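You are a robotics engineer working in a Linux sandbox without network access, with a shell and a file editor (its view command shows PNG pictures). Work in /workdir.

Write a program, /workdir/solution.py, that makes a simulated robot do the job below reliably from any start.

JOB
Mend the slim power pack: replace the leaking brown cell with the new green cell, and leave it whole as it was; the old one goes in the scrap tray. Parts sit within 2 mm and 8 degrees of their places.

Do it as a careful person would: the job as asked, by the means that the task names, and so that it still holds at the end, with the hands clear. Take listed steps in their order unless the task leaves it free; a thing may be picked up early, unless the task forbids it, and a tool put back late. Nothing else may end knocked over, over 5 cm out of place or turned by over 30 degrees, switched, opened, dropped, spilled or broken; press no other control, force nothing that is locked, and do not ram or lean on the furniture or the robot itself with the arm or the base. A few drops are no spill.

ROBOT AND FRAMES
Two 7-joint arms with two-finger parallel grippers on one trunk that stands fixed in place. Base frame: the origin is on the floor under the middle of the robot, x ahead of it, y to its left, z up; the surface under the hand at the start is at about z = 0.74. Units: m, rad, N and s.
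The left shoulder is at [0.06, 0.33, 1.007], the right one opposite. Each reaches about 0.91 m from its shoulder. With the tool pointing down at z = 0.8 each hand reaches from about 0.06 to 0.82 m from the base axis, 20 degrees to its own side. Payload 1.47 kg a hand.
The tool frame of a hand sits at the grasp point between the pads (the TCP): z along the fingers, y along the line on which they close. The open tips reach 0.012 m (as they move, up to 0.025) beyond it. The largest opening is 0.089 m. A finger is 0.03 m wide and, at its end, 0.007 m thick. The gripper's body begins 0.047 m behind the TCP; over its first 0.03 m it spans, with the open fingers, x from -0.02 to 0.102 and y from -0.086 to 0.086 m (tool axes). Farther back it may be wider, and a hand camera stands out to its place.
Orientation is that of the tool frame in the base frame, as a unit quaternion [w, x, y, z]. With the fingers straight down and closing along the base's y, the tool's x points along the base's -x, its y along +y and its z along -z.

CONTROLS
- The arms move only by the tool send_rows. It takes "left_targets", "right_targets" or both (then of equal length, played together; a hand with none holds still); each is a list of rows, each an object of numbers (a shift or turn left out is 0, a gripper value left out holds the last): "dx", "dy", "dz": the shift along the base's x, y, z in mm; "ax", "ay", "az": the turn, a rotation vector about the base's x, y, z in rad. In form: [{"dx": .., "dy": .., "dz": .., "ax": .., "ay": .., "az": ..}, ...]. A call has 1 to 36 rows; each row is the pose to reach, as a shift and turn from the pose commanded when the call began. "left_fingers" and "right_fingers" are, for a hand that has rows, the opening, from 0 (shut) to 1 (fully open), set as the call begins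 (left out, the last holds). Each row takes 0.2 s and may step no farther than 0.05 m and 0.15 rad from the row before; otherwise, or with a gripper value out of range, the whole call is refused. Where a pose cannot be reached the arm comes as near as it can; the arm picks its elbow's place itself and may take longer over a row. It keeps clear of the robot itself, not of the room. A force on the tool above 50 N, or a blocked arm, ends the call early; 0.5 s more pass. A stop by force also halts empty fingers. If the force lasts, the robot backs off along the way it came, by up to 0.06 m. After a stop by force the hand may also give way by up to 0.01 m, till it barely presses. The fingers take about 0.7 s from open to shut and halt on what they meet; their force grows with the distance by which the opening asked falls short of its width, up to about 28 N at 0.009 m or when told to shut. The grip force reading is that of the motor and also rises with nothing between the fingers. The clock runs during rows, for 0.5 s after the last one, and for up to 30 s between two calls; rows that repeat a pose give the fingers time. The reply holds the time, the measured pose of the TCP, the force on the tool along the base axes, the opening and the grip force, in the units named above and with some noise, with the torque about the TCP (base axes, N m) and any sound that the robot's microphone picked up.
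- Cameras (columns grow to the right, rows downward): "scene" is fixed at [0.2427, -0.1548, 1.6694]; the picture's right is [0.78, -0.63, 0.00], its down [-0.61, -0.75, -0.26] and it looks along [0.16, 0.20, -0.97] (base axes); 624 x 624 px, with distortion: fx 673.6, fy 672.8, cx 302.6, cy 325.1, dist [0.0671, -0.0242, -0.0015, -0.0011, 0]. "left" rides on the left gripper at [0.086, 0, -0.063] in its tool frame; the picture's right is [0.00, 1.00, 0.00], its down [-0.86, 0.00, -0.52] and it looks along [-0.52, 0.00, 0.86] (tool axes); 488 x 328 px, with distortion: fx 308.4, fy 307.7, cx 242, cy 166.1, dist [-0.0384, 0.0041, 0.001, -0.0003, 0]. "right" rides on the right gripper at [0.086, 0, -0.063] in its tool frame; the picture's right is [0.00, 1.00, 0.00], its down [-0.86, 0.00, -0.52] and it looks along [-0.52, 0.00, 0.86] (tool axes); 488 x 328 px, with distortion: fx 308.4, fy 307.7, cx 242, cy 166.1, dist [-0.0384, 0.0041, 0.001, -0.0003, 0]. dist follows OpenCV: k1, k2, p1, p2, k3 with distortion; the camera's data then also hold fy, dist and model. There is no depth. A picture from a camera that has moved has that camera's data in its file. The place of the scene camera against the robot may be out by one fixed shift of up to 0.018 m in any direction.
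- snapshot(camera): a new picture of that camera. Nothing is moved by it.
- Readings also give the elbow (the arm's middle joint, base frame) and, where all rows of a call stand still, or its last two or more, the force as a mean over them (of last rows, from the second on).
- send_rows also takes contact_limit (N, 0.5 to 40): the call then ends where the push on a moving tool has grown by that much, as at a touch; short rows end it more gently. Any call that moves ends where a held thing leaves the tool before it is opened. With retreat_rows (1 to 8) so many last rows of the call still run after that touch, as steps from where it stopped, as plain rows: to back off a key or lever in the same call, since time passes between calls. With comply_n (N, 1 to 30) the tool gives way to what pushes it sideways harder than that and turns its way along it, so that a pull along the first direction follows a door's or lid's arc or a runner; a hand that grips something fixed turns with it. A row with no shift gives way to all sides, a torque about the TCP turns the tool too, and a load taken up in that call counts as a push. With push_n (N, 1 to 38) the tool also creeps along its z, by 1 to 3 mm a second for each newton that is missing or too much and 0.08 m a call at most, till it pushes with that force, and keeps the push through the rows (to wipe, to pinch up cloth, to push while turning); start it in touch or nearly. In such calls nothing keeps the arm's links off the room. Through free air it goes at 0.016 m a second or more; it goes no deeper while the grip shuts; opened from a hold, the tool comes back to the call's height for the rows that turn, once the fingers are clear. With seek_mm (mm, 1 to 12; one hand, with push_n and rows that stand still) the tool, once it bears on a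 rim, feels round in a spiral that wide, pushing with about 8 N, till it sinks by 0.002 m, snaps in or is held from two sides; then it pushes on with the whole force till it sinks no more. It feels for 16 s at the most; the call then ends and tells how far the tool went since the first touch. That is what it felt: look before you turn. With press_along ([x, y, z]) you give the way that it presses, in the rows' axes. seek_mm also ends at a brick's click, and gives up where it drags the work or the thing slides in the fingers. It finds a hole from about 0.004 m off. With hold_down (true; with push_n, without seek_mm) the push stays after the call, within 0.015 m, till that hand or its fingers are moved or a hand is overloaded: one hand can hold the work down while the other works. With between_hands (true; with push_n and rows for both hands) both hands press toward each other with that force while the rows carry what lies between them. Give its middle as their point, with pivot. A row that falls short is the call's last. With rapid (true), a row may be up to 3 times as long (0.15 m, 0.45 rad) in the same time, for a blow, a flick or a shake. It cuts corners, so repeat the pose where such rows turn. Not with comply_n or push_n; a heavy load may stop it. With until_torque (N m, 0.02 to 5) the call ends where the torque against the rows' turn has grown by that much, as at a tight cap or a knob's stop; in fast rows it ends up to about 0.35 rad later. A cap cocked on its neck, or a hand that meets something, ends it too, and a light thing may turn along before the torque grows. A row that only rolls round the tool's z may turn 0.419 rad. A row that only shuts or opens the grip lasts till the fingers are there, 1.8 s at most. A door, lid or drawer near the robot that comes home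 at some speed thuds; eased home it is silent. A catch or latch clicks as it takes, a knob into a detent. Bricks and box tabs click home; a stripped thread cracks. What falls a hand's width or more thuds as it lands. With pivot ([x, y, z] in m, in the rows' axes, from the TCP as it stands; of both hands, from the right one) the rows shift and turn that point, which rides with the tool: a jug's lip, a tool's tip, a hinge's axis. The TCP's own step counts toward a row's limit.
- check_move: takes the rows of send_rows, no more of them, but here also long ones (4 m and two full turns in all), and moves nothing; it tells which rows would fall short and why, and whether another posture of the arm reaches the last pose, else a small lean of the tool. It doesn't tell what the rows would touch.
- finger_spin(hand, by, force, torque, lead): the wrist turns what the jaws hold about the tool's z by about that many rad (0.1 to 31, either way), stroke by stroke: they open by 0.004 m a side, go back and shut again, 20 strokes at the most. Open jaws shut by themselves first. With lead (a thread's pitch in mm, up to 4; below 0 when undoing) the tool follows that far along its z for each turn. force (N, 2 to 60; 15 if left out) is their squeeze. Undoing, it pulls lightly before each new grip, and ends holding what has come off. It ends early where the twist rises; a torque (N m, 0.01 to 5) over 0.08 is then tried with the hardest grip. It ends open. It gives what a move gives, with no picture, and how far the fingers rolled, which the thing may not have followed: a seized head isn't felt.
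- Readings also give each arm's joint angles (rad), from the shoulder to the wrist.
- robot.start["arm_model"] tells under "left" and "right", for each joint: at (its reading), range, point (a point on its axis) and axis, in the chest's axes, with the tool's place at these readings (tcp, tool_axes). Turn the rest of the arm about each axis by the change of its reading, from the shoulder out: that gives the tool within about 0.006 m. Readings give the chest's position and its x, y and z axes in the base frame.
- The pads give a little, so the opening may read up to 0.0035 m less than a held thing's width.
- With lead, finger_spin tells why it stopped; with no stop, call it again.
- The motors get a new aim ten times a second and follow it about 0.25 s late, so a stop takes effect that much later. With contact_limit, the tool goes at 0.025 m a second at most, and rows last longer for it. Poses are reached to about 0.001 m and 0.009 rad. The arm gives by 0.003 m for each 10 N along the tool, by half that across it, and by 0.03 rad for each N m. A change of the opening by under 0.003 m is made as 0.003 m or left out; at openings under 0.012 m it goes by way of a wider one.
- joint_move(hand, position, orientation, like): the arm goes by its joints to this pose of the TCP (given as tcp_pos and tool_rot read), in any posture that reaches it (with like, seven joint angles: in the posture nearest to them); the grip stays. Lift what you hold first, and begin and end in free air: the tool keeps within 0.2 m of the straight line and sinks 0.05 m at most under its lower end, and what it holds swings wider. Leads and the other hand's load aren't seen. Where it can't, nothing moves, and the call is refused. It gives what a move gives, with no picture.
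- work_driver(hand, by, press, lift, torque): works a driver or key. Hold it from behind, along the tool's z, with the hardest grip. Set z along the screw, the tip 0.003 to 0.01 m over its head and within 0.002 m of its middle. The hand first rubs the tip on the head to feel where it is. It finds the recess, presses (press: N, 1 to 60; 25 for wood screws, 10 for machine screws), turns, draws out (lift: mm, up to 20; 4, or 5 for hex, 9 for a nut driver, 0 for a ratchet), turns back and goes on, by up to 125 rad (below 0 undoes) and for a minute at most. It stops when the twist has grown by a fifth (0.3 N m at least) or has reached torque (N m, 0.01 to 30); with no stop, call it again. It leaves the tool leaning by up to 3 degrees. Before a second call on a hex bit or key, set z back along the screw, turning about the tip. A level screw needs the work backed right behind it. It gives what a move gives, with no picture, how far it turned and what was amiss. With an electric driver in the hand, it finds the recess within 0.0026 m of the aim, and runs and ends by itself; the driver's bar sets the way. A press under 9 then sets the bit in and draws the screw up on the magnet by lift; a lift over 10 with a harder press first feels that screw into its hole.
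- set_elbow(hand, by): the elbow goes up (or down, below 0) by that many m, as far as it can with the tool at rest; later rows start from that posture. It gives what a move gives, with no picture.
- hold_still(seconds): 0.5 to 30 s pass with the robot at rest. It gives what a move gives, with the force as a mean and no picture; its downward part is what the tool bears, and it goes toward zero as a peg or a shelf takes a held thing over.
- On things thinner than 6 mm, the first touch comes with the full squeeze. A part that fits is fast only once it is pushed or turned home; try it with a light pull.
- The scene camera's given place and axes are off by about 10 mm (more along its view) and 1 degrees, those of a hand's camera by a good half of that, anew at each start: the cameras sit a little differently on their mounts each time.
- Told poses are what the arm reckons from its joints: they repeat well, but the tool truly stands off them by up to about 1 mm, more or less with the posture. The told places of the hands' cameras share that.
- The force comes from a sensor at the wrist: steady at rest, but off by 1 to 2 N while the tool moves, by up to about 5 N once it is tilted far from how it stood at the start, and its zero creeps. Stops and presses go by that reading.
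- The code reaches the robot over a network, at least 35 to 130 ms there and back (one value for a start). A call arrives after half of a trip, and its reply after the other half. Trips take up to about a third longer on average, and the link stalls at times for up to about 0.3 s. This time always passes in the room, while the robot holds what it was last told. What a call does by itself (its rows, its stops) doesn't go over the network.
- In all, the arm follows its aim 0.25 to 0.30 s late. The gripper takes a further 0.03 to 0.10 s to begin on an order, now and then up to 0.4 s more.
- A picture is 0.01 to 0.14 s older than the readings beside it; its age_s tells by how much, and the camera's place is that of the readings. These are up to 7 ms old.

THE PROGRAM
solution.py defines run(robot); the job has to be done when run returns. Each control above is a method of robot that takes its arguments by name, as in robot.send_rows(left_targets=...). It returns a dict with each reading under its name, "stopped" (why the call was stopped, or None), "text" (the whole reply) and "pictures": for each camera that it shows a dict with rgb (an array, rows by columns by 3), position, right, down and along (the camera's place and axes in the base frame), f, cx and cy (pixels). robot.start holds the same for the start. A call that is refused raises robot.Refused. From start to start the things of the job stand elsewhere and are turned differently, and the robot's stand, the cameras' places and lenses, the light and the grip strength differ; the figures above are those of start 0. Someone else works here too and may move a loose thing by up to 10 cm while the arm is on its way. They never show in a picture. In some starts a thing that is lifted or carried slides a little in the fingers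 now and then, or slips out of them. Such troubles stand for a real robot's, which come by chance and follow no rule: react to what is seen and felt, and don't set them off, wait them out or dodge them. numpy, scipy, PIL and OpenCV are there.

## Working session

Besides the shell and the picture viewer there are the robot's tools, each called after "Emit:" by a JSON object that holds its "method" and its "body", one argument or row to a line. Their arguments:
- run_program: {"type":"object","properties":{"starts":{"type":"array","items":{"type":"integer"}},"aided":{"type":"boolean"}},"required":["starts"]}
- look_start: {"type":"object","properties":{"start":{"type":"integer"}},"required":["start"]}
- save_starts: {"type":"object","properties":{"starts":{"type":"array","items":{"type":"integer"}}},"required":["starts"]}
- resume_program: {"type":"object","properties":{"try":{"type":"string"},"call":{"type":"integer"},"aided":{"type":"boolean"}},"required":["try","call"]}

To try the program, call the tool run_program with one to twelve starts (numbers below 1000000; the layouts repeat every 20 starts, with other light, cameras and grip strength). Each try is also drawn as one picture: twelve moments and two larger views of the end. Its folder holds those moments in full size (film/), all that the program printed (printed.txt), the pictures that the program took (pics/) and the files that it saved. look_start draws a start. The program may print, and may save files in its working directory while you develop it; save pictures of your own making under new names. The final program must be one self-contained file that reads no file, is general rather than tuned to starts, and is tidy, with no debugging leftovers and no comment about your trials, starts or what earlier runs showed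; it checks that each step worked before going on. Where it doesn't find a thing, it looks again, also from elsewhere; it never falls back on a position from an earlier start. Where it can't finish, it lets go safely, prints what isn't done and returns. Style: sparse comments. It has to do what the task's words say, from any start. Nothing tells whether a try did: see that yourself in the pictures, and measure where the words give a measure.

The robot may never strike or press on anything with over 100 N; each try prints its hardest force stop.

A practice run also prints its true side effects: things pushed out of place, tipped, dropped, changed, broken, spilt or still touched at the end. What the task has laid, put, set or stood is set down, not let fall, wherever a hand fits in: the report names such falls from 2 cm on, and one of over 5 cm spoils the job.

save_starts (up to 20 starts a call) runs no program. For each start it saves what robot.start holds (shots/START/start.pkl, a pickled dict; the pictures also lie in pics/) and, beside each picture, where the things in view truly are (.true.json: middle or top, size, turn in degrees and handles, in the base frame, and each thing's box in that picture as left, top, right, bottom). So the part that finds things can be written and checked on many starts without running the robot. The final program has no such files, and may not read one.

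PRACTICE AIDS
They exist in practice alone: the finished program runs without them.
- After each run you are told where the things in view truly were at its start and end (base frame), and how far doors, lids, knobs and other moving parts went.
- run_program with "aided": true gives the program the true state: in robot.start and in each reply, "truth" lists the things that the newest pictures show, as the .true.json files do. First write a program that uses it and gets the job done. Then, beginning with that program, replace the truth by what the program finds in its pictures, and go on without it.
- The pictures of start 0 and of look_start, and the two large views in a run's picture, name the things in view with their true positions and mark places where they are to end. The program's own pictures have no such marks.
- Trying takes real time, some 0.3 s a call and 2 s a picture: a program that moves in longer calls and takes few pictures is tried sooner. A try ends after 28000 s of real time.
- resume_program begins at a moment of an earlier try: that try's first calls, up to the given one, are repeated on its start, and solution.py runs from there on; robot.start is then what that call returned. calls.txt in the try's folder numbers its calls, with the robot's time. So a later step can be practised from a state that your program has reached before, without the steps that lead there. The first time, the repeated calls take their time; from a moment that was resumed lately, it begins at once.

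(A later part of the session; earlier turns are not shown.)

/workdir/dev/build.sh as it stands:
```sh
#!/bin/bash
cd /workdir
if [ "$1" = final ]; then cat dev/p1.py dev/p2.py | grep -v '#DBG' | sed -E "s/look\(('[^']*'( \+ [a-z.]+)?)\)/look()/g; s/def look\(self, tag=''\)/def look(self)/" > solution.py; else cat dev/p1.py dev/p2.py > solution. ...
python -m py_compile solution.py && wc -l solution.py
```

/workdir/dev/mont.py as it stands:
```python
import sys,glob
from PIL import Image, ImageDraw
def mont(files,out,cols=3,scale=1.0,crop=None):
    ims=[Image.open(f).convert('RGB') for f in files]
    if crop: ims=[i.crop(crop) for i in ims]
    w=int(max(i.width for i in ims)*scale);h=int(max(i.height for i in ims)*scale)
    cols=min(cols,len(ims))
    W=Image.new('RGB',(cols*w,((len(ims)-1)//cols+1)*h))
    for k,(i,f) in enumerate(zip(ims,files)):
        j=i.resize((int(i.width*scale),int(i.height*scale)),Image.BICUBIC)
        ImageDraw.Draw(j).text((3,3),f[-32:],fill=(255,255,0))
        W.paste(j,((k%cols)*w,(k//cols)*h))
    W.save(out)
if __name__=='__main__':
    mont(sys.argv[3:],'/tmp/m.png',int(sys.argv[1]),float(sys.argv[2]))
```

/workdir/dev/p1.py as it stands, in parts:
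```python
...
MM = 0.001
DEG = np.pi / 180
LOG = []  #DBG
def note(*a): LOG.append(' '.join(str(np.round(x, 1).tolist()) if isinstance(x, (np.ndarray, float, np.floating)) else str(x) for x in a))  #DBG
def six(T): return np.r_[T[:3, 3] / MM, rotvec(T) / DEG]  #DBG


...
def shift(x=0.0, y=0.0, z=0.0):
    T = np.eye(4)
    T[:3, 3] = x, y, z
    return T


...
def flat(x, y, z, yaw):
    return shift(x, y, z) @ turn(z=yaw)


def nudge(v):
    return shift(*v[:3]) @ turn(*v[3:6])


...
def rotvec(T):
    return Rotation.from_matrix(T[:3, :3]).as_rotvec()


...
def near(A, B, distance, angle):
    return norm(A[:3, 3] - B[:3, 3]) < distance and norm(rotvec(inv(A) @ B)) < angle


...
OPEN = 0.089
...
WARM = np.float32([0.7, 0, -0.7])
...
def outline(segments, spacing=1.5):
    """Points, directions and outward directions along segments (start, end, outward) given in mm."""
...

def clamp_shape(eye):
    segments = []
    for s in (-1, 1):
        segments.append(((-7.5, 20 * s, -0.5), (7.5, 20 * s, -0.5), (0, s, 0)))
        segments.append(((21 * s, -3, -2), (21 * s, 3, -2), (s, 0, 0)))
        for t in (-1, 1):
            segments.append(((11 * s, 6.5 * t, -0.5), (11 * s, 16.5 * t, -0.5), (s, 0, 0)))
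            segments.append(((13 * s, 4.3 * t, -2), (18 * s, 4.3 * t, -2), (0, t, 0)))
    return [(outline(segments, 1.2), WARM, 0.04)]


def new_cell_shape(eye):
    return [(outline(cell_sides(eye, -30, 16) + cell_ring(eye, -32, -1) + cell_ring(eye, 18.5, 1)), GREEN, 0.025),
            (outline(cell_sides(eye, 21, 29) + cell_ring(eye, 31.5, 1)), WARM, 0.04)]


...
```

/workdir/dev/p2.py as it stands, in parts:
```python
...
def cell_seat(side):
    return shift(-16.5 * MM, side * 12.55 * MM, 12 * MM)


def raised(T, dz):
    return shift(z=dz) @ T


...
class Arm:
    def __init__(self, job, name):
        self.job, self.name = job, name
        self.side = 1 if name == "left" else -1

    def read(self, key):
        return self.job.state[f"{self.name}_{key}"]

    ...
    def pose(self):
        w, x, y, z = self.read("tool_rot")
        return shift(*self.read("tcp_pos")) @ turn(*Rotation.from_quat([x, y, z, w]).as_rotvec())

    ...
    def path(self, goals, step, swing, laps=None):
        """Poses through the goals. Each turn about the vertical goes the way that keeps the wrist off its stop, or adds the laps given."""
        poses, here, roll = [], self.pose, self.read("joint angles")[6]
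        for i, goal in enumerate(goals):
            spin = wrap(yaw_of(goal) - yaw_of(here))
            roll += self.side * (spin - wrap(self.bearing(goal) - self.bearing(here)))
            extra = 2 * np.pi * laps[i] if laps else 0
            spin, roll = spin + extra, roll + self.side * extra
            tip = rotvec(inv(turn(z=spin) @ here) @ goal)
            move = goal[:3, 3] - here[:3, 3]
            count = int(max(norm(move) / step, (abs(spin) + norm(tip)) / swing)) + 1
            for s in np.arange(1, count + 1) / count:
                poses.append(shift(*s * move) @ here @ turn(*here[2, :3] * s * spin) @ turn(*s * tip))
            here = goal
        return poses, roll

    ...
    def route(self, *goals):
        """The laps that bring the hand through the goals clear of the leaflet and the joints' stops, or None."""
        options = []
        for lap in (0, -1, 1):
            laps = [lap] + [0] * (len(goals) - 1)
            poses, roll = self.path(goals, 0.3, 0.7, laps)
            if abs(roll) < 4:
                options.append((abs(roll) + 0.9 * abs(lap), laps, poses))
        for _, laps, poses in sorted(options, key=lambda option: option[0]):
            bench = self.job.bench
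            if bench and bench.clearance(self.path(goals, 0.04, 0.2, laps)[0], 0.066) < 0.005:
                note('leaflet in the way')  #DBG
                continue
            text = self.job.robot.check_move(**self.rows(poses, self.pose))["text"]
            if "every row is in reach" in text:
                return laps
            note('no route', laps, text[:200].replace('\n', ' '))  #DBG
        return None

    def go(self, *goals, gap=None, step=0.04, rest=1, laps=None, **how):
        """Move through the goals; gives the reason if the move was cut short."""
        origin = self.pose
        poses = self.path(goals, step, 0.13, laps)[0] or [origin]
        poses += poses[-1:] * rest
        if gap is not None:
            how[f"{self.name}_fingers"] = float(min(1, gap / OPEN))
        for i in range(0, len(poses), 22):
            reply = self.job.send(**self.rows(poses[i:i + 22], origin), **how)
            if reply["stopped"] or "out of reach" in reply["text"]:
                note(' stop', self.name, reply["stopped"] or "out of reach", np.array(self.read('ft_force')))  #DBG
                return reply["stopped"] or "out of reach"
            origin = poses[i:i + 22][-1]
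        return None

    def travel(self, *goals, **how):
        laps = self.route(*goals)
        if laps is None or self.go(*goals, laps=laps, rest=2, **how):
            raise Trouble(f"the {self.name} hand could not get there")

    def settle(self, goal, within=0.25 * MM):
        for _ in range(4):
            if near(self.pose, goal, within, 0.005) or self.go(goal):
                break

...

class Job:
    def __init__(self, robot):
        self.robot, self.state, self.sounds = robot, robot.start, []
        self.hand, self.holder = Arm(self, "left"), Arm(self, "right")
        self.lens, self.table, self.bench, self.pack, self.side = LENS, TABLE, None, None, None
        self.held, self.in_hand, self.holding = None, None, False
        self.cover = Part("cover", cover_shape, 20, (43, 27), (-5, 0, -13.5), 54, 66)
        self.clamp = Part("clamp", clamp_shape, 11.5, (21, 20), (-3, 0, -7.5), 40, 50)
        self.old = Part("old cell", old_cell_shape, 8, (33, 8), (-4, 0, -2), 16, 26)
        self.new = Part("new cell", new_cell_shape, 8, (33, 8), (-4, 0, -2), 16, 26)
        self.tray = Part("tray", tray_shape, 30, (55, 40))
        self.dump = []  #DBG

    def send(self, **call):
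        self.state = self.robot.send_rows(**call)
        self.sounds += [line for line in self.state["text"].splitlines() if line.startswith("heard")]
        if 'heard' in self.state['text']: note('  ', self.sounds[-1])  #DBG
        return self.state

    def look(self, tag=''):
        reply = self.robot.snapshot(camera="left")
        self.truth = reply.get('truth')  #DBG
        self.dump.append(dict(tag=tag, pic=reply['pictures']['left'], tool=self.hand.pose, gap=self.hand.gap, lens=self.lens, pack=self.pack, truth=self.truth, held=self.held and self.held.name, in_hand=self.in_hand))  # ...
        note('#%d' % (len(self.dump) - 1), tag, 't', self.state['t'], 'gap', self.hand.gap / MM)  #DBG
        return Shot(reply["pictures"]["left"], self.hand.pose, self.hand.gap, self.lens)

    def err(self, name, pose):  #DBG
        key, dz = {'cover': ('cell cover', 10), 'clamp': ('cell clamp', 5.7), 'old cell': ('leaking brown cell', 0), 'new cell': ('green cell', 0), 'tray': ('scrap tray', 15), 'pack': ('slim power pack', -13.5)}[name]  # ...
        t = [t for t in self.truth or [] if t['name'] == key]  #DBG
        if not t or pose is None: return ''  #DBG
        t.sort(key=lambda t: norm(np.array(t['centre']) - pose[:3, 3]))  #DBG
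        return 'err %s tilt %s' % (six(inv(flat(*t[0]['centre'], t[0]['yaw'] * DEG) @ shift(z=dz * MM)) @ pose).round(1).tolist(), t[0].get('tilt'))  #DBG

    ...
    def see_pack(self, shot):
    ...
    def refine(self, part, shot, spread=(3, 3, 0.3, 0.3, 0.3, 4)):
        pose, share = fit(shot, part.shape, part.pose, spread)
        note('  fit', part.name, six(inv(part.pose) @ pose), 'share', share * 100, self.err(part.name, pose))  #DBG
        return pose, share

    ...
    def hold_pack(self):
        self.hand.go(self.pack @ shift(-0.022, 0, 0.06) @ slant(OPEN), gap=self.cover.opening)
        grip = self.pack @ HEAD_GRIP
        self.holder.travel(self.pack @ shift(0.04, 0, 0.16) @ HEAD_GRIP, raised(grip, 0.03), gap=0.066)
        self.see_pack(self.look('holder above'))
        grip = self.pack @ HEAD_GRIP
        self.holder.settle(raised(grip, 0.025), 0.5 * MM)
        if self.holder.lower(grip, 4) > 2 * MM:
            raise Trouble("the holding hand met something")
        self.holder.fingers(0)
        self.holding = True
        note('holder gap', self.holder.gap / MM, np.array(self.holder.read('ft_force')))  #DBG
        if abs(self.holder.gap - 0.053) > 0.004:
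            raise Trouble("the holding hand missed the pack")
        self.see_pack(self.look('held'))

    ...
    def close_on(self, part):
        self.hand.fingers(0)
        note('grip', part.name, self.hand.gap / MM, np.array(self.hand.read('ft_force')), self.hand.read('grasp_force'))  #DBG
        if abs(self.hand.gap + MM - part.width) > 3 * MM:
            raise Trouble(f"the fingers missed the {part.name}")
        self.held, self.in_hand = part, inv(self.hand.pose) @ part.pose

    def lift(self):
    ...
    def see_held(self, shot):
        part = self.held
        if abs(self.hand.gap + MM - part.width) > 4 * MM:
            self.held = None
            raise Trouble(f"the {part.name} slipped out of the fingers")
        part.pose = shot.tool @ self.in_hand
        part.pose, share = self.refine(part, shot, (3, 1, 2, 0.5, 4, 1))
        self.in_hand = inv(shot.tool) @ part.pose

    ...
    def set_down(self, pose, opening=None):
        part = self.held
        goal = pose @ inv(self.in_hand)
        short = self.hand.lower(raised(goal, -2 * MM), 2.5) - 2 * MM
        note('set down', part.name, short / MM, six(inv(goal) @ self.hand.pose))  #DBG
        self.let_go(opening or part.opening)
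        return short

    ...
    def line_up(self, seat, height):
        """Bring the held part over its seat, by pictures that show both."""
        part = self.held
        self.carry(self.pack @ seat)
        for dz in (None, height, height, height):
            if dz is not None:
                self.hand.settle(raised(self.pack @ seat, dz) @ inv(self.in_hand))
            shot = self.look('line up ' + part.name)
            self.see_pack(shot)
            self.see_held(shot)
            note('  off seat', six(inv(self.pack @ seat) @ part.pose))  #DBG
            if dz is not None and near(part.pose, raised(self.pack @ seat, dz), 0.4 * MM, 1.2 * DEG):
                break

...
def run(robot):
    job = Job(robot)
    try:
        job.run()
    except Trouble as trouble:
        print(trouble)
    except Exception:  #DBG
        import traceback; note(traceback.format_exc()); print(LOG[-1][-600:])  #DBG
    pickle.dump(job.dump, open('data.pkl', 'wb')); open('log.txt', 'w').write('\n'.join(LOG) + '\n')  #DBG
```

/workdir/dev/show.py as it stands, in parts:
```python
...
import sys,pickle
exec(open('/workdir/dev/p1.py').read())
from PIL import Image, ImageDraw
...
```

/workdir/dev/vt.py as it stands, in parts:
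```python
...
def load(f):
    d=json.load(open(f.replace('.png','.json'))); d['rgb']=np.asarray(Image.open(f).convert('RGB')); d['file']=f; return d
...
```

```bash
cd /workdir; python - <<'EOF'
s=open('/workdir/dev/p1.py').read()
a=s.index('def clamp_shape');b=s.index('def new_cell_shape')
s=s[:a]+'''def clamp_shape(eye):
    segments = []
    for s in (-1, 1):
        ends, sides = (-3 if s * eye[1] > 26 else -0.5), (-3 if s * eye[0] > 17 else -0.5)
        segments.append(((-7.5, 20.1 * s, ends), (7.5, 20.1 * s, ends), (0, s, 0)))
        segments.append(((21.25 * s, -3, -4.5), (21.25 * s, 3, -4.5), (s, 0, 0)))
        for t in (-1, 1):
            segments.append(((11 * s, 6.5 * t, sides), (11 * s, 16.5 * t, sides), (s, 0, 0)))
            segments.append(((14 * s, 4.45 * t, -4.3), (19 * s, 4.45 * t, -4.3), (0, t, 0)))
    return [(outline(segments, 1.2), WARM, 0.04)]


'''+s[b:]
open('/workdir/dev/p1.py','w').write(s)
EOF
cat > dev/resume.py <<'EOF'
# resume.py run shot experiment.py : build solution.py that restores the job as it was at that shot
import sys,pickle,base64,re
run,i,exp=sys.argv[1],int(sys.argv[2]),sys.argv[3]
D=pickle.load(open(f'runs/{run}/data.pkl','rb'));d=D[i]
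st={k:d[k] for k in('lens','pack','held','in_hand')}
calls=[int(l.split()[0]) for l in open(f'runs/{run}/calls.txt') if 'snapshot' in l]
print('resume at call',calls[i]-1,'or',calls[i])
src=open('dev/p1.py').read()+open('dev/p2.py').read()
src+=f'''
import base64
def run(robot):
    robot.start=robot.hold_still(seconds=0.5)
    job=Job(robot);st=pickle.loads(base64.b64decode({base64.b64encode(pickle.dumps(st))!r}))
    job.lens,job.pack,job.in_hand=st['lens'],st['pack'],st['in_hand'];job.table=job.pack[2,3]
    job.held={{p.name:p for p in(job.cover,job.clamp,job.old,job.new)}}.get(st['held'])
    try: experiment(job)
    except Exception:
        import traceback; note(traceback.format_exc()); print(LOG[-1][-600:])
    pickle.dump(job.dump, open('data.pkl', 'wb')); open('log.txt', 'w').write('\\n'.join(LOG) + '\\n')
'''+open(exp).read()
open('solution.py','w').write(src)
EOF
cat > dev/x1.py <<'EOF'
def experiment(job):
    h=job.hand;seat=cell_seat(-1)
    def rel(): return six(inv(job.pack@seat)@h.pose@job.in_hand)
    for k in range(3):
        g=raised(job.pack@seat@shift(*np.random.RandomState(k).normal(0,0.003,2)),0.016+0.004*k)@inv(job.in_hand)
        for j in range(6):
            h.go(g,rest=1+(k==2)*2);note('settle',k,np.r_[(h.pose[:3,3]-g[:3,3])/MM,rotvec(h.pose@inv(g))/DEG].round(2).tolist())
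    for dx,dy in((0,0),(-1,0),(-2,0),(1,0),(0,0.7),(0,-0.7)):
        s=job.pack@seat@shift(dx*MM,dy*MM)
        h.settle(raised(s,0.014)@inv(job.in_hand));sh=job.look();job.see_pack(sh)
        s=job.pack@seat@shift(dx*MM,dy*MM)
        for z in range(11,0,-1):
            h.go(raised(s,z*MM)@inv(job.in_hand),rest=2);F=np.array(h.read('ft_force'))@job.pack[:3,:3]
            if z<9: note(dx,dy,rel()[:3],F)
            if F[2]>3.5: break
        sh=job.look();note(job.err('new cell',h.pose@job.in_hand))
        h.go(raised(h.pose,0.012),step=0.003)
EOF
sed -i 's/note(. stop., self.name, reply\["stopped"\] or "out of reach", /note(" stop", self.name, (reply["stopped"] or "out of reach").split("): ")[-1][:45], /' dev/p2.py
python dev/resume.py 015_start0 33 dev/x1.py
```

```text
resume at call 180 or 181
```

Emit:
{"method": "resume_program", "body": {
  "try": "015_start0",
  "call": 181,
  "aided": true
}}

```text
start 0: the program ran to its end; ended at 314 s after 98 calls; force stops 0; side effects: w bank cell b is still touched; picture: runs/016_start0/film.png
truly, at the start (base frame, m): slim power pack middle [0.481, -0.161, 0.753], turned -98.0 degrees; green cell middle [0.392, 0.181, 0.748], turned 97.0 degrees; cell cover middle [0.483, -0.144, 0.757], turned -98.0 degrees; w scrap top [0.368, -0.013, 0.744], turned 3.0 degrees; scrap tray middle [0.368, -0.013, 0.755], turned 3.0 degrees; cell rest middle [0.475, 0.15, 0.75], turned -90.0 degrees; leaflet middle [0.725, 0.043, 0.873], turned -82.0 degrees; ink refill middle [0.455, -0.6, 0.797], turned -90.0 degrees
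truly, at the end (base frame, m): slim power pack middle [0.481, -0.164, 0.76], turned -98.0 degrees; cell clamp middle [0.572, -0.163, 0.746], turned -99.0 degrees; green cell middle [0.495, -0.149, 0.756], turned -98.0 degrees; green cell middle [0.473, -0.146, 0.768], turned -97.0 degrees; cell cover middle [0.383, -0.148, 0.75], turned -98.0 degrees; leaking brown cell middle [0.367, -0.011, 0.752], turned 3.0 degrees; w scrap top [0.367, -0.013, 0.744], turned 3.0 degrees; scrap tray middle [0.367, -0.013, 0.755], turned 3.0 degrees; cell rest middle [0.475, 0.15, 0.75], turned -90.0 degrees; leaflet middle [0.725, 0.043, 0.873], turned -82.0 degrees
```

```bash
cd /workdir; cat runs/016_start0/log.txt
```

```text
settle 0 [0.29, 0.48, -0.44, 0.44, -0.04, 0.11]
settle 0 [-0.31, -0.22, 0.26, 0.13, 0.35, -0.4]
settle 0 [0.19, 0.48, 0.26, -0.16, -0.08, 0.13]
settle 0 [-0.51, -0.42, 0.16, -0.16, -0.08, 0.13]
settle 0 [0.69, -0.02, -0.84, 0.62, -0.03, 0.19]
settle 0 [-0.51, -0.02, 0.16, -0.16, -0.05, -0.38]
settle 1 [-0.06, -0.26, -0.04, -0.07, -0.01, 0.11]
settle 1 [0.04, -0.36, 0.06, -0.16, -0.08, 0.13]
settle 1 [-0.26, 1.04, -0.44, -0.07, -0.01, 0.11]
settle 1 [1.14, -0.46, -0.24, 0.11, 0.37, -0.33]
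settle 1 [-0.26, 0.44, 0.66, -0.16, -0.08, 0.13]
settle 1 [-0.06, 0.54, -0.34, 0.18, -0.42, 0.22]
settle 2 [0.12, -0.79, 0.06, 0.12, 0.23, -0.2]
settle 2 [-0.28, 0.01, 0.26, -0.17, -0.2, -0.34]
settle 2 [-0.08, 0.31, -0.04, 0.14, 0.18, 0.23]
settle 2 [-0.08, 0.31, -0.04, 0.14, 0.18, 0.23]
settle 2 [0.72, -0.29, -0.34, -0.17, -0.2, -0.34]
settle 2 [-0.58, -0.49, -0.44, -0.17, -0.24, 0.17]
#0  t 236.8 gap 16.0
  pack [0.2, -0.2, 0.1] 6 err [-0.1, 0.1, 0.7, 0.0, 0.0, -0.1] tilt 0
0 0 [0.3, 0.2, 8.3] [-0.9, 0.6, 0.6]
0 0 [0.8, 0.2, 8.1] [0.4, 0.3, 2.9]
0 0 [-0.5, 0.1, 6.9] [0.4, 0.2, 4.6]
#1  t 244.2 gap 16.0
err [-0.6, 0.1, 2.0, -0.2, -0.1, -0.0] tilt 0
#2  t 250.1 gap 16.0
  pack [0.6, 1.1, 0.7] 6 err [1.5, 1.4, -4.3, 0.0, 0.0, 0.7] tilt 10
-1 0 [-0.8, -0.4, 8.4] [0.1, 0.2, 1.0]
-1 0 [-1.8, 0.6, 7.8] [-0.7, 0.3, 2.6]
-1 0 [-0.6, 0.5, 7.0] [-1.9, 0.1, 4.5]
#3  t 257.6 gap 16.0
err [0.2, 0.4, 2.1, -0.3, -0.1, -0.0] tilt 1
#4  t 263.4 gap 16.0
  pack [-1.6, 0.3, -0.2] 6 err [0.8, 1.8, -4.3, 0.0, 0.0, 0.5] tilt 9
-2 0 [-2.4, -0.6, 8.5] [0.2, 0.8, 1.4]
-2 0 [-1.9, 0.7, 7.6] [-0.7, -0.5, 3.1]
-2 0 [-1.9, 0.3, 6.4] [-1.3, 0.9, 3.6]
#5  t 270.8 gap 16.0
err [0.2, -0.0, 1.6, 0.2, 0.4, -0.4] tilt 0
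#6  t 276.7 gap 16.0
  pack [1.9, 0.3, -0.1] 6 err [0.7, 1.9, -4.3, 0.0, 0.0, 0.3] tilt 9
1 0 [0.6, -0.9, 8.2] [-0.3, 0.1, -0.2]
1 0 [1.3, 0.9, 8.0] [-0.2, 0.3, 2.1]
1 0 [1.2, 0.3, 6.5] [0.1, 0.8, 3.5]
1 0 [1.2, 0.3, 6.3] [-0.4, 0.5, 5.2]
#7  t 285.2 gap 16.0
err [0.1, 0.6, 1.4, 0.0, 0.0, -0.8] tilt 1
#8  t 291.1 gap 16.0
  pack [0.1, 2.1, 0.1] 6 err [1.1, 2.0, -5.3, 0.0, 0.0, 0.5] tilt 11
0 0.7 [-0.4, 1.1, 8.0] [-0.2, 0.3, 0.6]
0 0.7 [-0.1, 1.3, 8.0] [0.5, 0.6, 2.8]
0 0.7 [-0.5, 0.8, 6.5] [-0.8, 0.8, 4.4]
#9  t 298.7 gap 16.0
err [-0.1, 0.4, 1.7, 0.4, -0.4, -0.6] tilt 1
#10  t 304.6 gap 16.0
  pack [0.9, -0.7, 0.1] 6 err [1.1, 1.2, -4.3, 0.0, 0.0, 0.6] tilt 9
0 -0.7 [-0.4, -0.4, 8.0] [-0.4, 0.2, -0.3]
0 -0.7 [0.6, -0.9, 7.6] [-0.2, 0.1, 1.6]
0 -0.7 [0.6, -0.7, 7.2] [-0.2, -0.6, 3.8]
#11  t 311.9 gap 16.0
err [-0.2, -0.1, 2.4, -0.0, -0.1, -0.5] tilt 1
```

```bash
cd /workdir; python - <<'EOF'
s=open('/workdir/dev/p2.py').read()
s=s.replace('''        self.side = 1 if name == "left" else -1

''','''        self.side = 1 if name == "left" else -1
        self.aim = self.pose

''')
s=s.replace('poses, here, roll = [], self.pose, self.read("joint angles")[6]','poses, here, roll = [], self.aim, self.read("joint angles")[6]')
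s=s.replace('self.rows(poses, self.pose))["text"]','self.rows(poses, self.aim))["text"]')
a=s.index('    def go(self');b=s.index('    def travel')
s=s[:a]+'''    def go(self, *goals, gap=None, step=0.04, rest=1, laps=None, **how):
        """Move through the goals; gives the reason if the move was cut short."""
        poses = self.path(goals, step, 0.13, laps)[0] or [self.aim]
        poses += poses[-1:] * rest
        if gap is not None:
            how[f"{self.name}_fingers"] = float(min(1, gap / OPEN))
        for i in range(0, len(poses), 30):
            rows = poses[i:i + 30]
            reply = self.job.send(**self.rows(rows, self.aim), **how)
            self.aim = rows[-1]
            if reply["stopped"] or "out of reach" in reply["text"]:
                note(" stop", self.name, (reply["stopped"] or "out of reach").split("): ")[-1][:95], np.array(self.read('ft_force')))  #DBG
                self.aim = self.pose
                return reply["stopped"] or "out of reach"
        # The joints stop a little at random, so only part of a miss is a lasting error.
        miss = inv(self.aim) @ self.pose
        if goals and norm(miss[:3, 3]) > 0.0013: note(' miss', self.name, six(miss))  #DBG
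        if goals and rest:
            self.aim = self.aim @ nudge(0.35 * np.r_[miss[:3, 3], rotvec(miss)])
        return None

'''+s[b:]
a=s.index('    def settle(self');b=s.index('class Job')
s=s[:a]+'''    def settle(self, goal):
        for _ in range(4):
            if self.go(goal, rest=2) or near(self.pose, goal, 0.7 * MM, 0.7 * DEG):
                break

    def fingers(self, gap):
        self.go(gap=gap, rest=3)

    def lower(self, goal, slow=0.005, limit=3.0):
        """Feel down to the goal, the last stretch slowly; gives how far above it the hand stopped."""
        if self.aim[2, 3] < goal[2, 3] + slow + MM or not self.go(raised(goal, slow), step=3 * MM, contact_limit=limit):
            self.go(goal, step=MM, contact_limit=limit)
        return self.pose[2, 3] - goal[2, 3]


'''+s[b:]
s=s.replace(', 0.5 * MM)',')').replace('self.holder.lower(grip, 4)','self.holder.lower(grip, 0.002)')
s=s.replace('self.hand.lower(raised(goal, -2 * MM), 2.5)','self.hand.lower(raised(goal, -2 * MM), 0.01, 2.5)')
s=s.replace('clamp_shape, 11.5','clamp_shape, 11.3')
s=s.replace('''        self.held, self.in_hand = part, inv(self.hand.pose) @ part.pose''','''        self.held, self.in_hand = part, inv(self.hand.pose) @ part.pose
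        self.taken = self.in_hand''')
s=s.replace('''        part.pose = shot.tool @ self.in_hand
        part.pose, share = self.refine(part, shot, (3, 1, 2, 0.5, 4, 1))''','''        part.pose = shot.tool @ self.taken
        part.pose, share = self.refine(part, shot, (2, 1, 0.4, 0.3, 0.7, 1))''')
s=s.replace('for dz in (None, height, height, height):','for dz in (None, height):')
s=s.replace('''        print(trouble)
''','''        print(trouble)
        note('TROUBLE', trouble); job.look('trouble'); note([(t['name'], t['centre'], t['yaw'], t.get('tilt')) for t in job.truth or []])  #DBG
''')
s=s.replace("    def err(self","    def err(self")
s=s.replace("return 'err %s tilt %s' % (six(inv(flat(*t[0]['centre'], t[0]['yaw'] * DEG) @ shift(z=dz * MM)) @ pose).round(1).tolist(), t[0].get('tilt'))","return 'err %s tilt %s' % (six(inv(flat(*t[0]['centre'], t[0]['yaw'] * DEG) @ shift(z=dz * MM)) @ pose)[[0, 1, 2, 5]].round(1).tolist(), t[0].get('tilt'))")
open('/workdir/dev/p2.py','w').write(s)
s=open('/workdir/dev/p1.py').read()
s=s.replace("str(np.round(x, 1).tolist())","str(np.round(np.float64(x), 1).tolist()).replace(',', '')")
open('/workdir/dev/p1.py','w').write(s)
EOF
dev/build.sh
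```

```text
949 solution.py
```

Emit:
{"method": "run_program", "body": {
  "starts": [1,3,4,5,6,7],
  "aided": true
}}

```text
start 1: the program ran to its end; ended at 131 s after 106 calls; force stops 0; side effects: w bank cell old is still touched; picture: runs/017_start1/film.png
truly, at the start (base frame, m): slim power pack middle [0.523, -0.052, 0.753], turned -70.0 degrees; green cell middle [0.454, 0.053, 0.748], turned 158.0 degrees; cell cover middle [0.517, -0.036, 0.757], turned -70.0 degrees; w scrap top [0.475, -0.24, 0.744], turned -90.0 degrees; cell rest middle [0.475, 0.2, 0.75], turned -90.0 degrees; scrap tray middle [0.475, -0.24, 0.755], turned -90.0 degrees; black charging insert middle [0.425, 0.455, 0.756], turned -107.0 degrees; leaflet middle [0.733, -0.064, 0.873], turned -102.0 degrees; brass thumb nut middle [0.535, 0.468, 0.755], turned 90.0 degrees; nut board middle [0.535, 0.495, 0.747], turned -90.0 degrees; ink refill middle [0.455, -0.55, 0.797], turned -90.0 degrees
truly, at the end (base frame, m): slim power pack middle [0.524, -0.051, 0.753], turned -70.0 degrees; cell clamp middle [0.584, 0.045, 0.746], turned -69.0 degrees; green cell middle [0.53, -0.032, 0.752], turned -70.0 degrees; green cell middle [0.454, 0.053, 0.748], turned 158.0 degrees; cell cover middle [0.423, -0.068, 0.75], turned -70.0 degrees; leaking brown cell middle [0.507, -0.04, 0.784], turned -70.0 degrees; w scrap top [0.475, -0.24, 0.744], turned -90.0 degrees; scrap tray middle [0.475, -0.24, 0.755], turned -90.0 degrees; leaflet middle [0.733, -0.064, 0.873], turned -102.0 degrees; cell rest middle [0.475, 0.2, 0.75], turned -90.0 degrees; ink refill middle [0.455, -0.55, 0.797], turned -90.0 degrees; refill board middle [0.455, -0.58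, 0.757], turned -90.0 degrees; refill spring middle [0.455, -0.61, 0.754], turned -90.0 degrees
^^^^^^^^^^^^^^^^^^^^^^^^^^^^^^^^^^^^^^^^^^^^^^^^^^^^^^^^^^^^^^^^^^^^^^^^^^^^^^^^^^^^^^^^^^^^^^^^^^^^^^^^^^^^^^^^^^^^^^^^
  File "solution.py", line 899, in <lambda>
    for yaw in sorted(np.array([0, 180, 35, -35, 145, -145]) * DEG, key=lambda a: abs(wrap(yaw_of(tray.pose) + a - yaw_of(self.hand.pose))) + 2 * abs(np.sin(a))):
                                                                                           ~~~~~~^^^^^^^^^^^
  File "solution.py", line 55, in yaw_of
    return np.arctan2(-T[0, 1], T[1, 1])
                       ~^^^^^^
TypeError: 'NoneType' object is not subscriptable

start 3: the program ran to its end; ended at 265 s after 207 calls; force stops 0; side effects: none; picture: runs/017_start3/film.png
truly, at the start (base frame, m): slim power pack middle [0.568, 0.02, 0.753], turned -96.0 degrees; green cell middle [0.485, 0.066, 0.748], turned -95.0 degrees; cell cover middle [0.569, 0.038, 0.757], turned -96.0 degrees; w scrap top [0.419, -0.104, 0.744], turned -38.0 degrees; cell rest middle [0.475, 0.2, 0.75], turned -90.0 degrees; scrap tray middle [0.419, -0.104, 0.755], turned -38.0 degrees; black charging insert middle [0.425, 0.455, 0.756], turned -107.0 degrees; brass thumb nut middle [0.535, 0.468, 0.755], turned 90.0 degrees; leaflet middle [0.757, 0.015, 0.873], turned -84.0 degrees; nut board middle [0.535, 0.495, 0.747], turned -90.0 degrees
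truly, at the end (base frame, m): slim power pack middle [0.569, 0.021, 0.753], turned -95.0 degrees; cell cover middle [0.571, 0.038, 0.757], turned -95.0 degrees; leaking brown cell middle [0.421, -0.102, 0.752], turned 141.0 degrees; w scrap top [0.419, -0.104, 0.744], turned -38.0 degrees; leaflet middle [0.757, 0.015, 0.873], turned -84.0 degrees; cell rest middle [0.475, 0.2, 0.75], turned -90.0 degrees; scrap tray middle [0.419, -0.104, 0.755], turned -38.0 degrees; brass thumb nut middle [0.535, 0.468, 0.755], turned 90.0 degrees; black charging insert middle [0.425, 0.455, 0.756], turned -107.0 degrees

start 4: the program ran to its end; ended at 257 s after 204 calls; force stops 0; side effects: none; picture: runs/017_start4/film.png
truly, at the start (base frame, m): slim power pack middle [0.538, 0.036, 0.753], turned -112.0 degrees; green cell middle [0.441, 0.011, 0.748], turned 174.0 degrees; cell cover middle [0.545, 0.052, 0.757], turned -112.0 degrees; w scrap top [0.525, -0.19, 0.744], turned -90.0 degrees; scrap tray middle [0.525, -0.19, 0.755], turned -90.0 degrees; cell rest middle [0.525, 0.25, 0.75], turned -90.0 degrees; leaflet middle [0.753, 0.149, 0.873], turned -84.0 degrees; ink refill middle [0.505, -0.5, 0.797], turned -90.0 degrees
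truly, at the end (base frame, m): slim power pack middle [0.54, 0.036, 0.753], turned -113.0 degrees; cell cover middle [0.546, 0.052, 0.757], turned -113.0 degrees; leaking brown cell middle [0.528, -0.19, 0.752], turned -90.0 degrees; w scrap top [0.525, -0.19, 0.744], turned -90.0 degrees; leaflet middle [0.753, 0.149, 0.873], turned -84.0 degrees; cell rest middle [0.525, 0.25, 0.75], turned -90.0 degrees; scrap tray middle [0.525, -0.19, 0.755], turned -90.0 degrees; ink refill middle [0.505, -0.5, 0.797], turned -90.0 degrees; refill spring middle [0.505, -0.56, 0.754], turned -90.0 degrees; refill board middle [0.505, -0.53, 0.757], turned -90.0 degrees

start 5: the program crashed; ended at 51 s after 40 calls; force stops 0; side effects: w bank is still touched; picture: runs/017_start5/film.png
truly, at the start (base frame, m): slim power pack middle [0.594, -0.083, 0.753], turned -62.0 degrees; green cell middle [0.478, 0.274, 0.748], turned 180.0 degrees; cell cover middle [0.586, -0.068, 0.757], turned -62.0 degrees; w scrap top [0.461, 0.065, 0.744], turned -25.0 degrees; scrap tray middle [0.461, 0.065, 0.755], turned -25.0 degrees; cell rest middle [0.525, 0.2, 0.75], turned -90.0 degrees; leaflet middle [0.804, -0.048, 0.873], turned -84.0 degrees
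truly, at the end (base frame, m): slim power pack middle [0.594, -0.083, 0.753], turned -62.0 degrees; green cell middle [0.478, 0.274, 0.748], turned 180.0 degrees; cell cover middle [0.586, -0.068, 0.757], turned -62.0 degrees; scrap tray middle [0.461, 0.065, 0.755], turned -25.0 degrees; leaflet middle [0.804, -0.048, 0.873], turned -84.0 degrees; cell rest middle [0.525, 0.2, 0.75], turned -90.0 degrees
the pack was not found
Traceback (most recent call last):
  File "solution.py", line 943, in run
    job.run()
    ~~~~~~~^^
  File "solution.py", line 936, in run
    step()
    ~~~~^^
  File "solution.py", line 883, in open_pack
    self.hold_pack()
    ~~~~~~~~~~~~~~^^
  File "solution.py", line 745, in hold_pack
    self.see_pack(self.look('held'))
    ~~~~~~~~~~~~~^^^^^^^^^^^^^^^^^^^
  File "solution.py", line 700, in see_pack
    raise Trouble("the pack was not found")
<run_path>.Trouble: the pack was not found

During handling of the above exception, another exception occurred:

Traceback (most recent call last):
  File "solution.py", line 946, in run
    note('TROUBLE', trouble); job.look('trouble'); note([(t['name'], t['centre'], t['yaw'], t.get('tilt')) for t in job.truth or []])  #DBG
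                                                                     ~^^^^^^^^^^
KeyError: 'centre'

start 6: the program ran to its end; ended at 126 s after 102 calls; force stops 0; side effects: w bank cell old is still touched; picture: runs/017_start6/film.png
truly, at the start (base frame, m): slim power pack middle [0.382, -0.013, 0.753], turned -128.0 degrees; green cell middle [0.357, 0.236, 0.748], turned 161.0 degrees; cell cover middle [0.393, 0.001, 0.757], turned -128.0 degrees; w scrap top [0.425, -0.19, 0.744], turned -90.0 degrees; scrap tray middle [0.425, -0.19, 0.755], turned -90.0 degrees; cell rest middle [0.425, 0.25, 0.75], turned -90.0 degrees; leaflet middle [0.683, 0.015, 0.873], turned -103.0 degrees; ink refill middle [0.405, -0.5, 0.797], turned -90.0 degrees; black charging insert middle [0.375, 0.505, 0.756], turned -107.0 degrees; refill board middle [0.405, -0.53, 0.757], turned -90.0 degrees
truly, at the end (base frame, m): slim power pack middle [0.383, -0.014, 0.753], turned -128.0 degrees; cell clamp middle [0.467, -0.054, 0.746], turned -129.0 degrees; green cell middle [0.403, -0.01, 0.752], turned -128.0 degrees; green cell middle [0.357, 0.236, 0.748], turned 161.0 degrees; cell cover middle [0.317, 0.063, 0.75], turned -128.0 degrees; leaking brown cell middle [0.384, 0.006, 0.784], turned -128.0 degrees; w scrap top [0.425, -0.19, 0.744], turned -90.0 degrees; scrap tray middle [0.425, -0.19, 0.755], turned -90.0 degrees; cell rest middle [0.425, 0.25, 0.75], turned -90.0 degrees; leaflet middle [0.683, 0.015, 0.873], turned -103.0 degrees
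^^^^^^^^^^^^^^^^^^^^^^^^^^^^^^^^^^^^^^^^^^^^^^^^^^^^^^^^^^^^^^^^^^^^^^^^^^^^^^^^^^^^^^^^^^^^^^^^^^^^^^^^^^^^^^^^^^^^^^^^
  File "solution.py", line 899, in <lambda>
    for yaw in sorted(np.array([0, 180, 35, -35, 145, -145]) * DEG, key=lambda a: abs(wrap(yaw_of(tray.pose) + a - yaw_of(self.hand.pose))) + 2 * abs(np.sin(a))):
                                                                                           ~~~~~~^^^^^^^^^^^
  File "solution.py", line 55, in yaw_of
    return np.arctan2(-T[0, 1], T[1, 1])
                       ~^^^^^^
TypeError: 'NoneType' object is not subscriptable

start 7: the program crashed; ended at 39 s after 20 calls; force stops 0; side effects: none; picture: runs/017_start7/film.png
truly, at the start (base frame, m): slim power pack middle [0.51, 0.17, 0.753], turned -97.0 degrees; green cell middle [0.482, 0.308, 0.748], turned -102.0 degrees; cell cover middle [0.512, 0.187, 0.757], turned -97.0 degrees; w scrap top [0.361, 0.011, 0.744], turned -63.0 degrees; leaflet middle [0.689, -0.008, 0.873], turned -86.0 degrees; scrap tray middle [0.361, 0.011, 0.755], turned -63.0 degrees; brass thumb nut middle [0.485, 0.568, 0.755], turned 90.0 degrees; cell rest middle [0.425, 0.3, 0.75], turned -90.0 degrees; nut board middle [0.485, 0.595, 0.747], turned -90.0 degrees; brass thumb nut middle [0.485, 0.622, 0.755], turned 90.0 degrees
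truly, at the end (base frame, m): slim power pack middle [0.51, 0.17, 0.753], turned -97.0 degrees; green cell middle [0.482, 0.308, 0.748], turned -102.0 degrees; cell cover middle [0.512, 0.187, 0.757], turned -97.0 degrees; w scrap top [0.361, 0.011, 0.744], turned -63.0 degrees; cell rest middle [0.425, 0.3, 0.75], turned -90.0 degrees; scrap tray middle [0.361, 0.011, 0.755], turned -63.0 degrees; leaflet middle [0.689, -0.008, 0.873], turned -86.0 degrees; ink refill middle [0.405, -0.45, 0.797], turned -90.0 degrees; refill board middle [0.405, -0.48, 0.757], turned -90.0 degrees; brass thumb nut middle [0.485, 0.568, 0.755], turned 90.0 degrees; black charging insert middle [0.375, 0.555, 0.756], turned -107.0 degrees; nut board middle [0.485, 0.595, 0.747], turned -90.0 degrees
the left hand could not get there
Traceback (most recent call last):
  File "solution.py", line 943, in run
    job.run()
    ~~~~~~~^^
  File "solution.py", line 936, in run
    step()
    ~~~~^^
  File "solution.py", line 709, in measure_pack
    self.hand.travel(self.pack @ flat(x * MM, y * MM, z * MM, yaw * DEG) @ slant(OPEN), gap=OPEN)
    ~~~~~~~~~~~~~~~~^^^^^^^^^^^^^^^^^^^^^^^^^^^^^^^^^^^^^^^^^^^^^^^^^^^^^^^^^^^^^^^^^^^^^^^^^^^^^
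  File "solution.py", line 606, in travel
    raise Trouble(f"the {self.name} hand could not get there")
<run_path>.Trouble: the left hand could not get there

During handling of the above exception, another exception occurred:

Traceback (most recent call last):
  File "solution.py", line 946, in run
    note('TROUBLE', trouble); job.look('trouble'); note([(t['name'], t['centre'], t['yaw'], t.get('tilt')) for t in job.truth or []])  #DBG
                                                                     ~^^^^^^^^^^
KeyError: 'centre'
```

```bash
cd /workdir; grep -h "search\|leaflet" runs/017_start{1,6,3,4}/log.txt; echo; grep -E "set down|short|pressed|miss [a-z]|off seat|heard|no route" runs/017_start3/log.txt | cut -c1-150;  echo; grep -E "set down|short|pressed|miss [a-z]|off seat|heard|no route" runs/017_start4/log.txt| cut -c1-150; tail -3 runs/017_start7/calls.txt; python dev/mont.py 3 1.0 $(ls runs/017_start1/pics/*left.png | sed -n 4,5p) $(ls runs/017_start6/pics/*left.png | sed -n 5p) $(ls runs/017_start5/pics/*left.png | tail -3 | head -2) $(ls runs/017_start7/pics/*left.png | tail -1)
```

```text
leaflet [635.2 -44.1] -12.0 86.2
search new cell 100.0 err [0.3, 0.5, -0.1, 0.5] tilt 0
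search tray 60.0 
leaflet [587.8 38.2] -13.0 88.0
search new cell 100.0 err [0.3, 0.2, -0.1, -0.2] tilt 0
search tray 60.0 
leaflet [659.3 9.2] 6.0 82.6
search new cell 100.0 err [-0.0, -0.0, -0.2, 0.0] tilt 0
search tray 60.8 err [-2.5, 0.6, -0.4, 179.5] tilt 0
leaflet [653.1 144.3] 6.0 87.5
search new cell 100.0 err [0.4, 0.3, -0.2, 0.4] tilt 0
search tray 70.5 err [-0.2, -1.1, -0.4, -180.0] tilt 0

calib [3.3 -1.8 5.6 11.6 4.3 5.4 0.0 0.0 0.0 0.0] miss x100 47.7 55 0
calib [3.6 -1.7 5.5 12.9 2.3 6.0 -0.1 0.0 0.6 -0.1] miss x100 41.4 55 5
short 0.1 [0.3 0.8 0.1 0.3 0.0 -0.1]
   heard: pop
set down cover -0.5 [-0.4 0.1 0.3 0.2 0.1 -0.0]
short 0.2 [-0.0 0.2 -0.3 0.0 0.1 -0.0]
 miss left [1.2 -0.1 -1.4 0.2 0.0 -0.0]
set down clamp -0.2 [0.2 -0.1 0.3 0.2 0.0 -0.0]
short 1.2 [0.6 0.4 -1.0 -0.2 -0.0 -0.1]
   heard: pop
set down old cell -0.2 [-0.1 -0.2 0.1 0.1 -0.0 0.3]
short 0.5 [0.1 0.4 -0.6 -0.0 -0.1 0.1]
  off seat [-0.3 0.3 31.7 0.1 -0.2 0.5]
  off seat [0.2 -0.2 15.8 0.1 -0.1 -0.4]
set down new cell 4.8 [2.5 -0.1 -4.1 -0.0 -0.2 -0.1]
   heard: snap
pressed [0.8 -2.5 1.3 0.4 0.1 0.1] ['heard: snap']
short -0.4 [0.0 0.1 0.5 0.1 0.0 -0.0]
  off seat [-0.2 -0.0 23.3 -0.0 0.2 0.1]
  off seat [-0.2 0.3 9.2 -0.0 0.1 -0.0]
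set down clamp -0.7 [-0.7 0.2 0.4 -0.1 0.0 0.1]
short -0.1 [-0.2 -0.1 -0.0 -0.2 0.0 0.3]
  off seat [-0.1 -0.2 28.8 0.0 0.1 0.2]
  off seat [0.4 0.5 21.3 -0.0 0.0 -0.3]
set down cover 0.2 [0.2 -0.6 -0.2 0.1 -0.1 -0.1]
   heard: snap
 miss left [1.8 -3.6 -12.7 0.5 0.3 0.1]
pressed [1.8 -3.6 1.3 0.5 0.3 0.1] ['heard: snap']
 miss left [-0.6 0.7 5.1 -0.1 0.1 0.1]
 miss left [-1.8 1.0 2.1 -0.2 0.1 0.0]
 miss left [-0.9 0.7 1.1 -0.0 -0.2 -0.0]

calib [-1.2 0.5 -0.4 5.1 -1.7 -10.3 0.0 0.0 0.0 0.0] miss x100 40.1 63 0
calib [-0.8 0.4 -0.4 4.3 -4.7 -9.7 0.2 0.0 -0.9 -1.6] miss x100 40.7 63 5
short -0.3 [-0.4 -0.3 0.2 -0.2 -0.1 -0.0]
   heard: pop
set down cover -0.0 [0.3 -0.3 0.2 -0.0 0.2 -0.2]
short 0.5 [0.3 -0.3 -0.4 -0.0 0.2 0.0]
set down clamp -0.5 [0.0 -0.0 0.5 -0.0 -0.1 0.0]
short 2.2 [1.4 -0.3 -1.8 -0.3 0.1 -0.1]
   heard: pop
no route [1, 0] left hand would fall short: row 6, 7 (row 6: the arm is stretched; short by 0.036 m and 0.489 rad; no clear posture reaches the last p
no route [0, 0] left hand would fall short: row 5, 6 (row 5: the arm is stretched; short by 0.007 m and 0.07 rad; no clear posture reaches the last po
no route [1, 0] left hand would fall short: row 5, 6, 7 (row 5: the arm is stretched; short by 0.017 m and 0.262 rad; no clear posture reaches the las
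no route [0, 0] left hand would fall short: row 3, 4, 5 (row 3: the arm is stretched; short by 0.055 m and 0.454 rad; no clear posture reaches the las
set down old cell -0.4 [-0.3 -0.6 0.4 -0.1 -0.2 -0.1]
short 0.3 [-0.0 -0.6 -0.4 0.1 0.0 0.0]
  off seat [-0.2 0.1 32.3 0.1 0.0 -0.2]
  off seat [-0.1 0.3 16.1 0.1 0.0 -0.2]
set down new cell 5.8 [2.8 -0.2 -5.2 0.1 -0.1 -0.1]
   heard: snap
pressed [0.1 -1.6 0.2 0.3 0.0 0.0] ['heard: snap']
 miss left [0.2 1.4 0.4 -0.3 -0.0 0.0]
 miss left [-0.7 1.1 -0.4 0.0 -0.0 -0.0]
short -0.4 [-0.2 0.2 0.3 -0.1 -0.1 0.1]
  off seat [-0.0 -0.4 23.1 0.1 0.1 0.0]
  off seat [-0.1 0.1 9.3 -0.1 -0.1 0.1]
set down clamp -0.3 [-0.3 -0.3 0.2 0.2 0.1 -0.2]
short 0.4 [0.2 0.2 -0.4 0.0 -0.0 0.2]
  off seat [-0.2 -0.1 28.9 -0.0 0.0 0.2]
  off seat [0.1 -0.3 21.1 -0.0 0.0 0.3]
set down cover 1.3 [0.8 -0.2 -1.1 -0.1 0.0 0.2]
   heard: snap
 miss left [0.2 -3.8 -13.7 0.6 -0.0 -0.1]
pressed [0.2 -3.8 0.3 0.6 -0.0 -0.1] ['heard: snap']
 miss left [-0.1 1.6 4.7 -0.0 -0.2 -0.1]
 miss left [-1.5 0.9 2.9 -0.1 -0.1 0.0]
 miss left [-1.1 0.4 0.9 -0.0 -0.0 -0.0]
18 38.6 s send_rows
19 38.6 s snapshot
20 38.8 s snapshot
```

View /tmp/m.png

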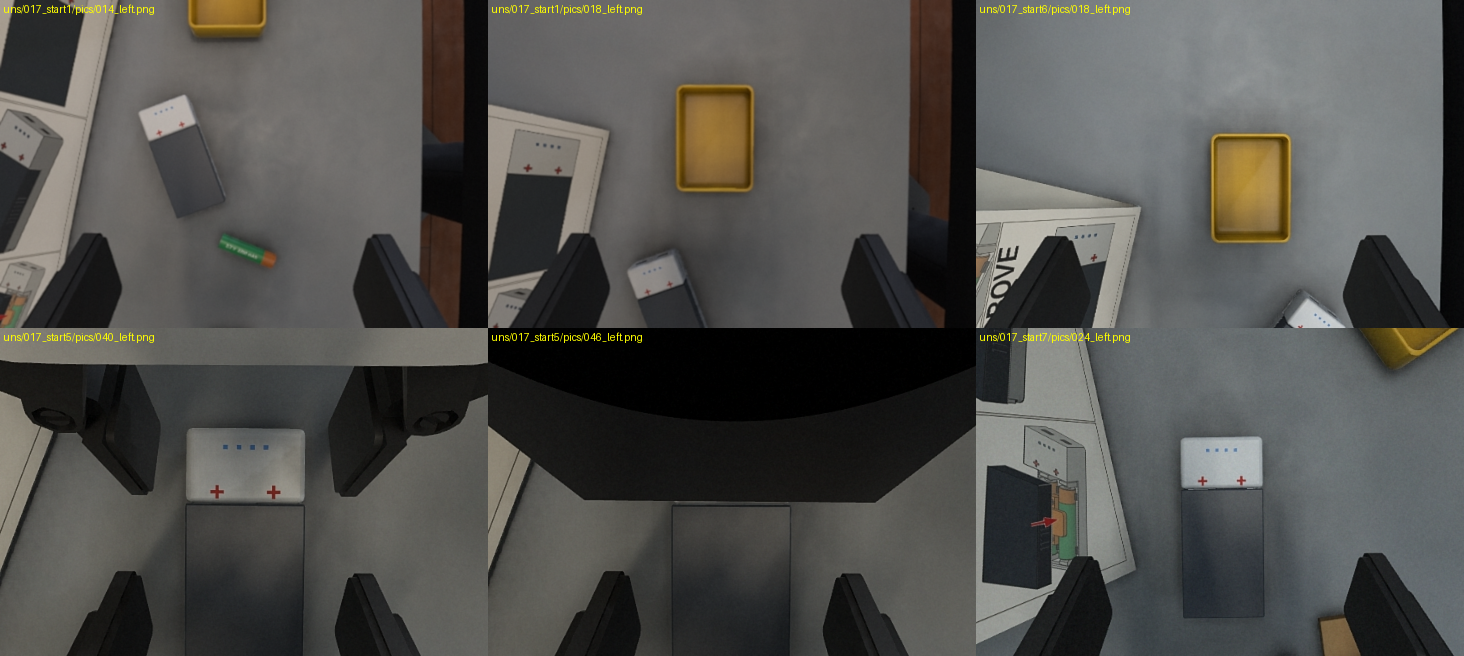

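```bash
cd /workdir; ls runs/017_start5/film; python - <<'EOF'
from PIL import Image
import glob
a=Image.open('runs/017_start5/film.png');print(a.size)
a.crop((0,600,1280,1000)).resize((1664,520)).save('/tmp/m.png')
EOF
```

```text
00_0s.png
01_7s.png
02_7s.png
03_14s.png
04_20s.png
05_29s.png
06_29s.png
07_35s.png
08_44s.png
09_51s.png
10_51s.png
11_51s.png
(1280, 1000)
```

View /tmp/m.png

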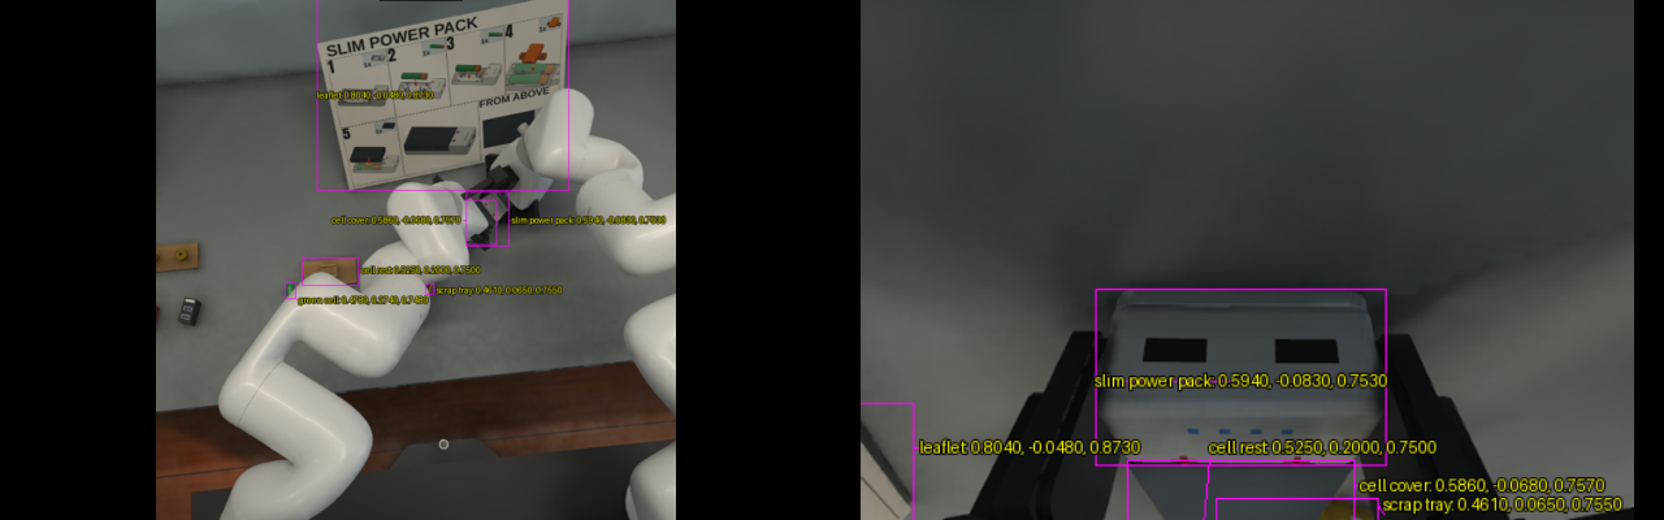

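```bash
cd /workdir; ls runs/012_start0/pics | grep png; python - <<'EOF'
from PIL import Image
import glob,numpy as np
fs=sorted(glob.glob('runs/012_start0/pics/*right.png'))[1:4]
W=Image.new('RGB',(1700,1000))
for k,f in enumerate(fs[:2]):
    i=Image.open(f).convert('RGB');i=Image.fromarray((255*(np.asarray(i)/255.)**0.55).astype('uint8'));W.paste(i.resize((732,492),Image.BICUBIC),(0,k*500))
i=Image.open('runs/017_start5/film/11_51s.png').convert('RGB');print(i.size);i=Image.fromarray((255*(np.asarray(i)/255.)**0.6).astype('uint8'))
s=i.width/624
W.paste(i.crop((int(320*s),int(100*s),int(520*s),int(310*s))).resize((950,1000),Image.BICUBIC),(740,0));W.save('/tmp/m.png')
EOF
```

```text
000_left.png
000_right.png
000_scene.png
005_right.png
007_right.png
010_right.png
015_left.png
018_left.png
021_right.png
(640, 400)
```

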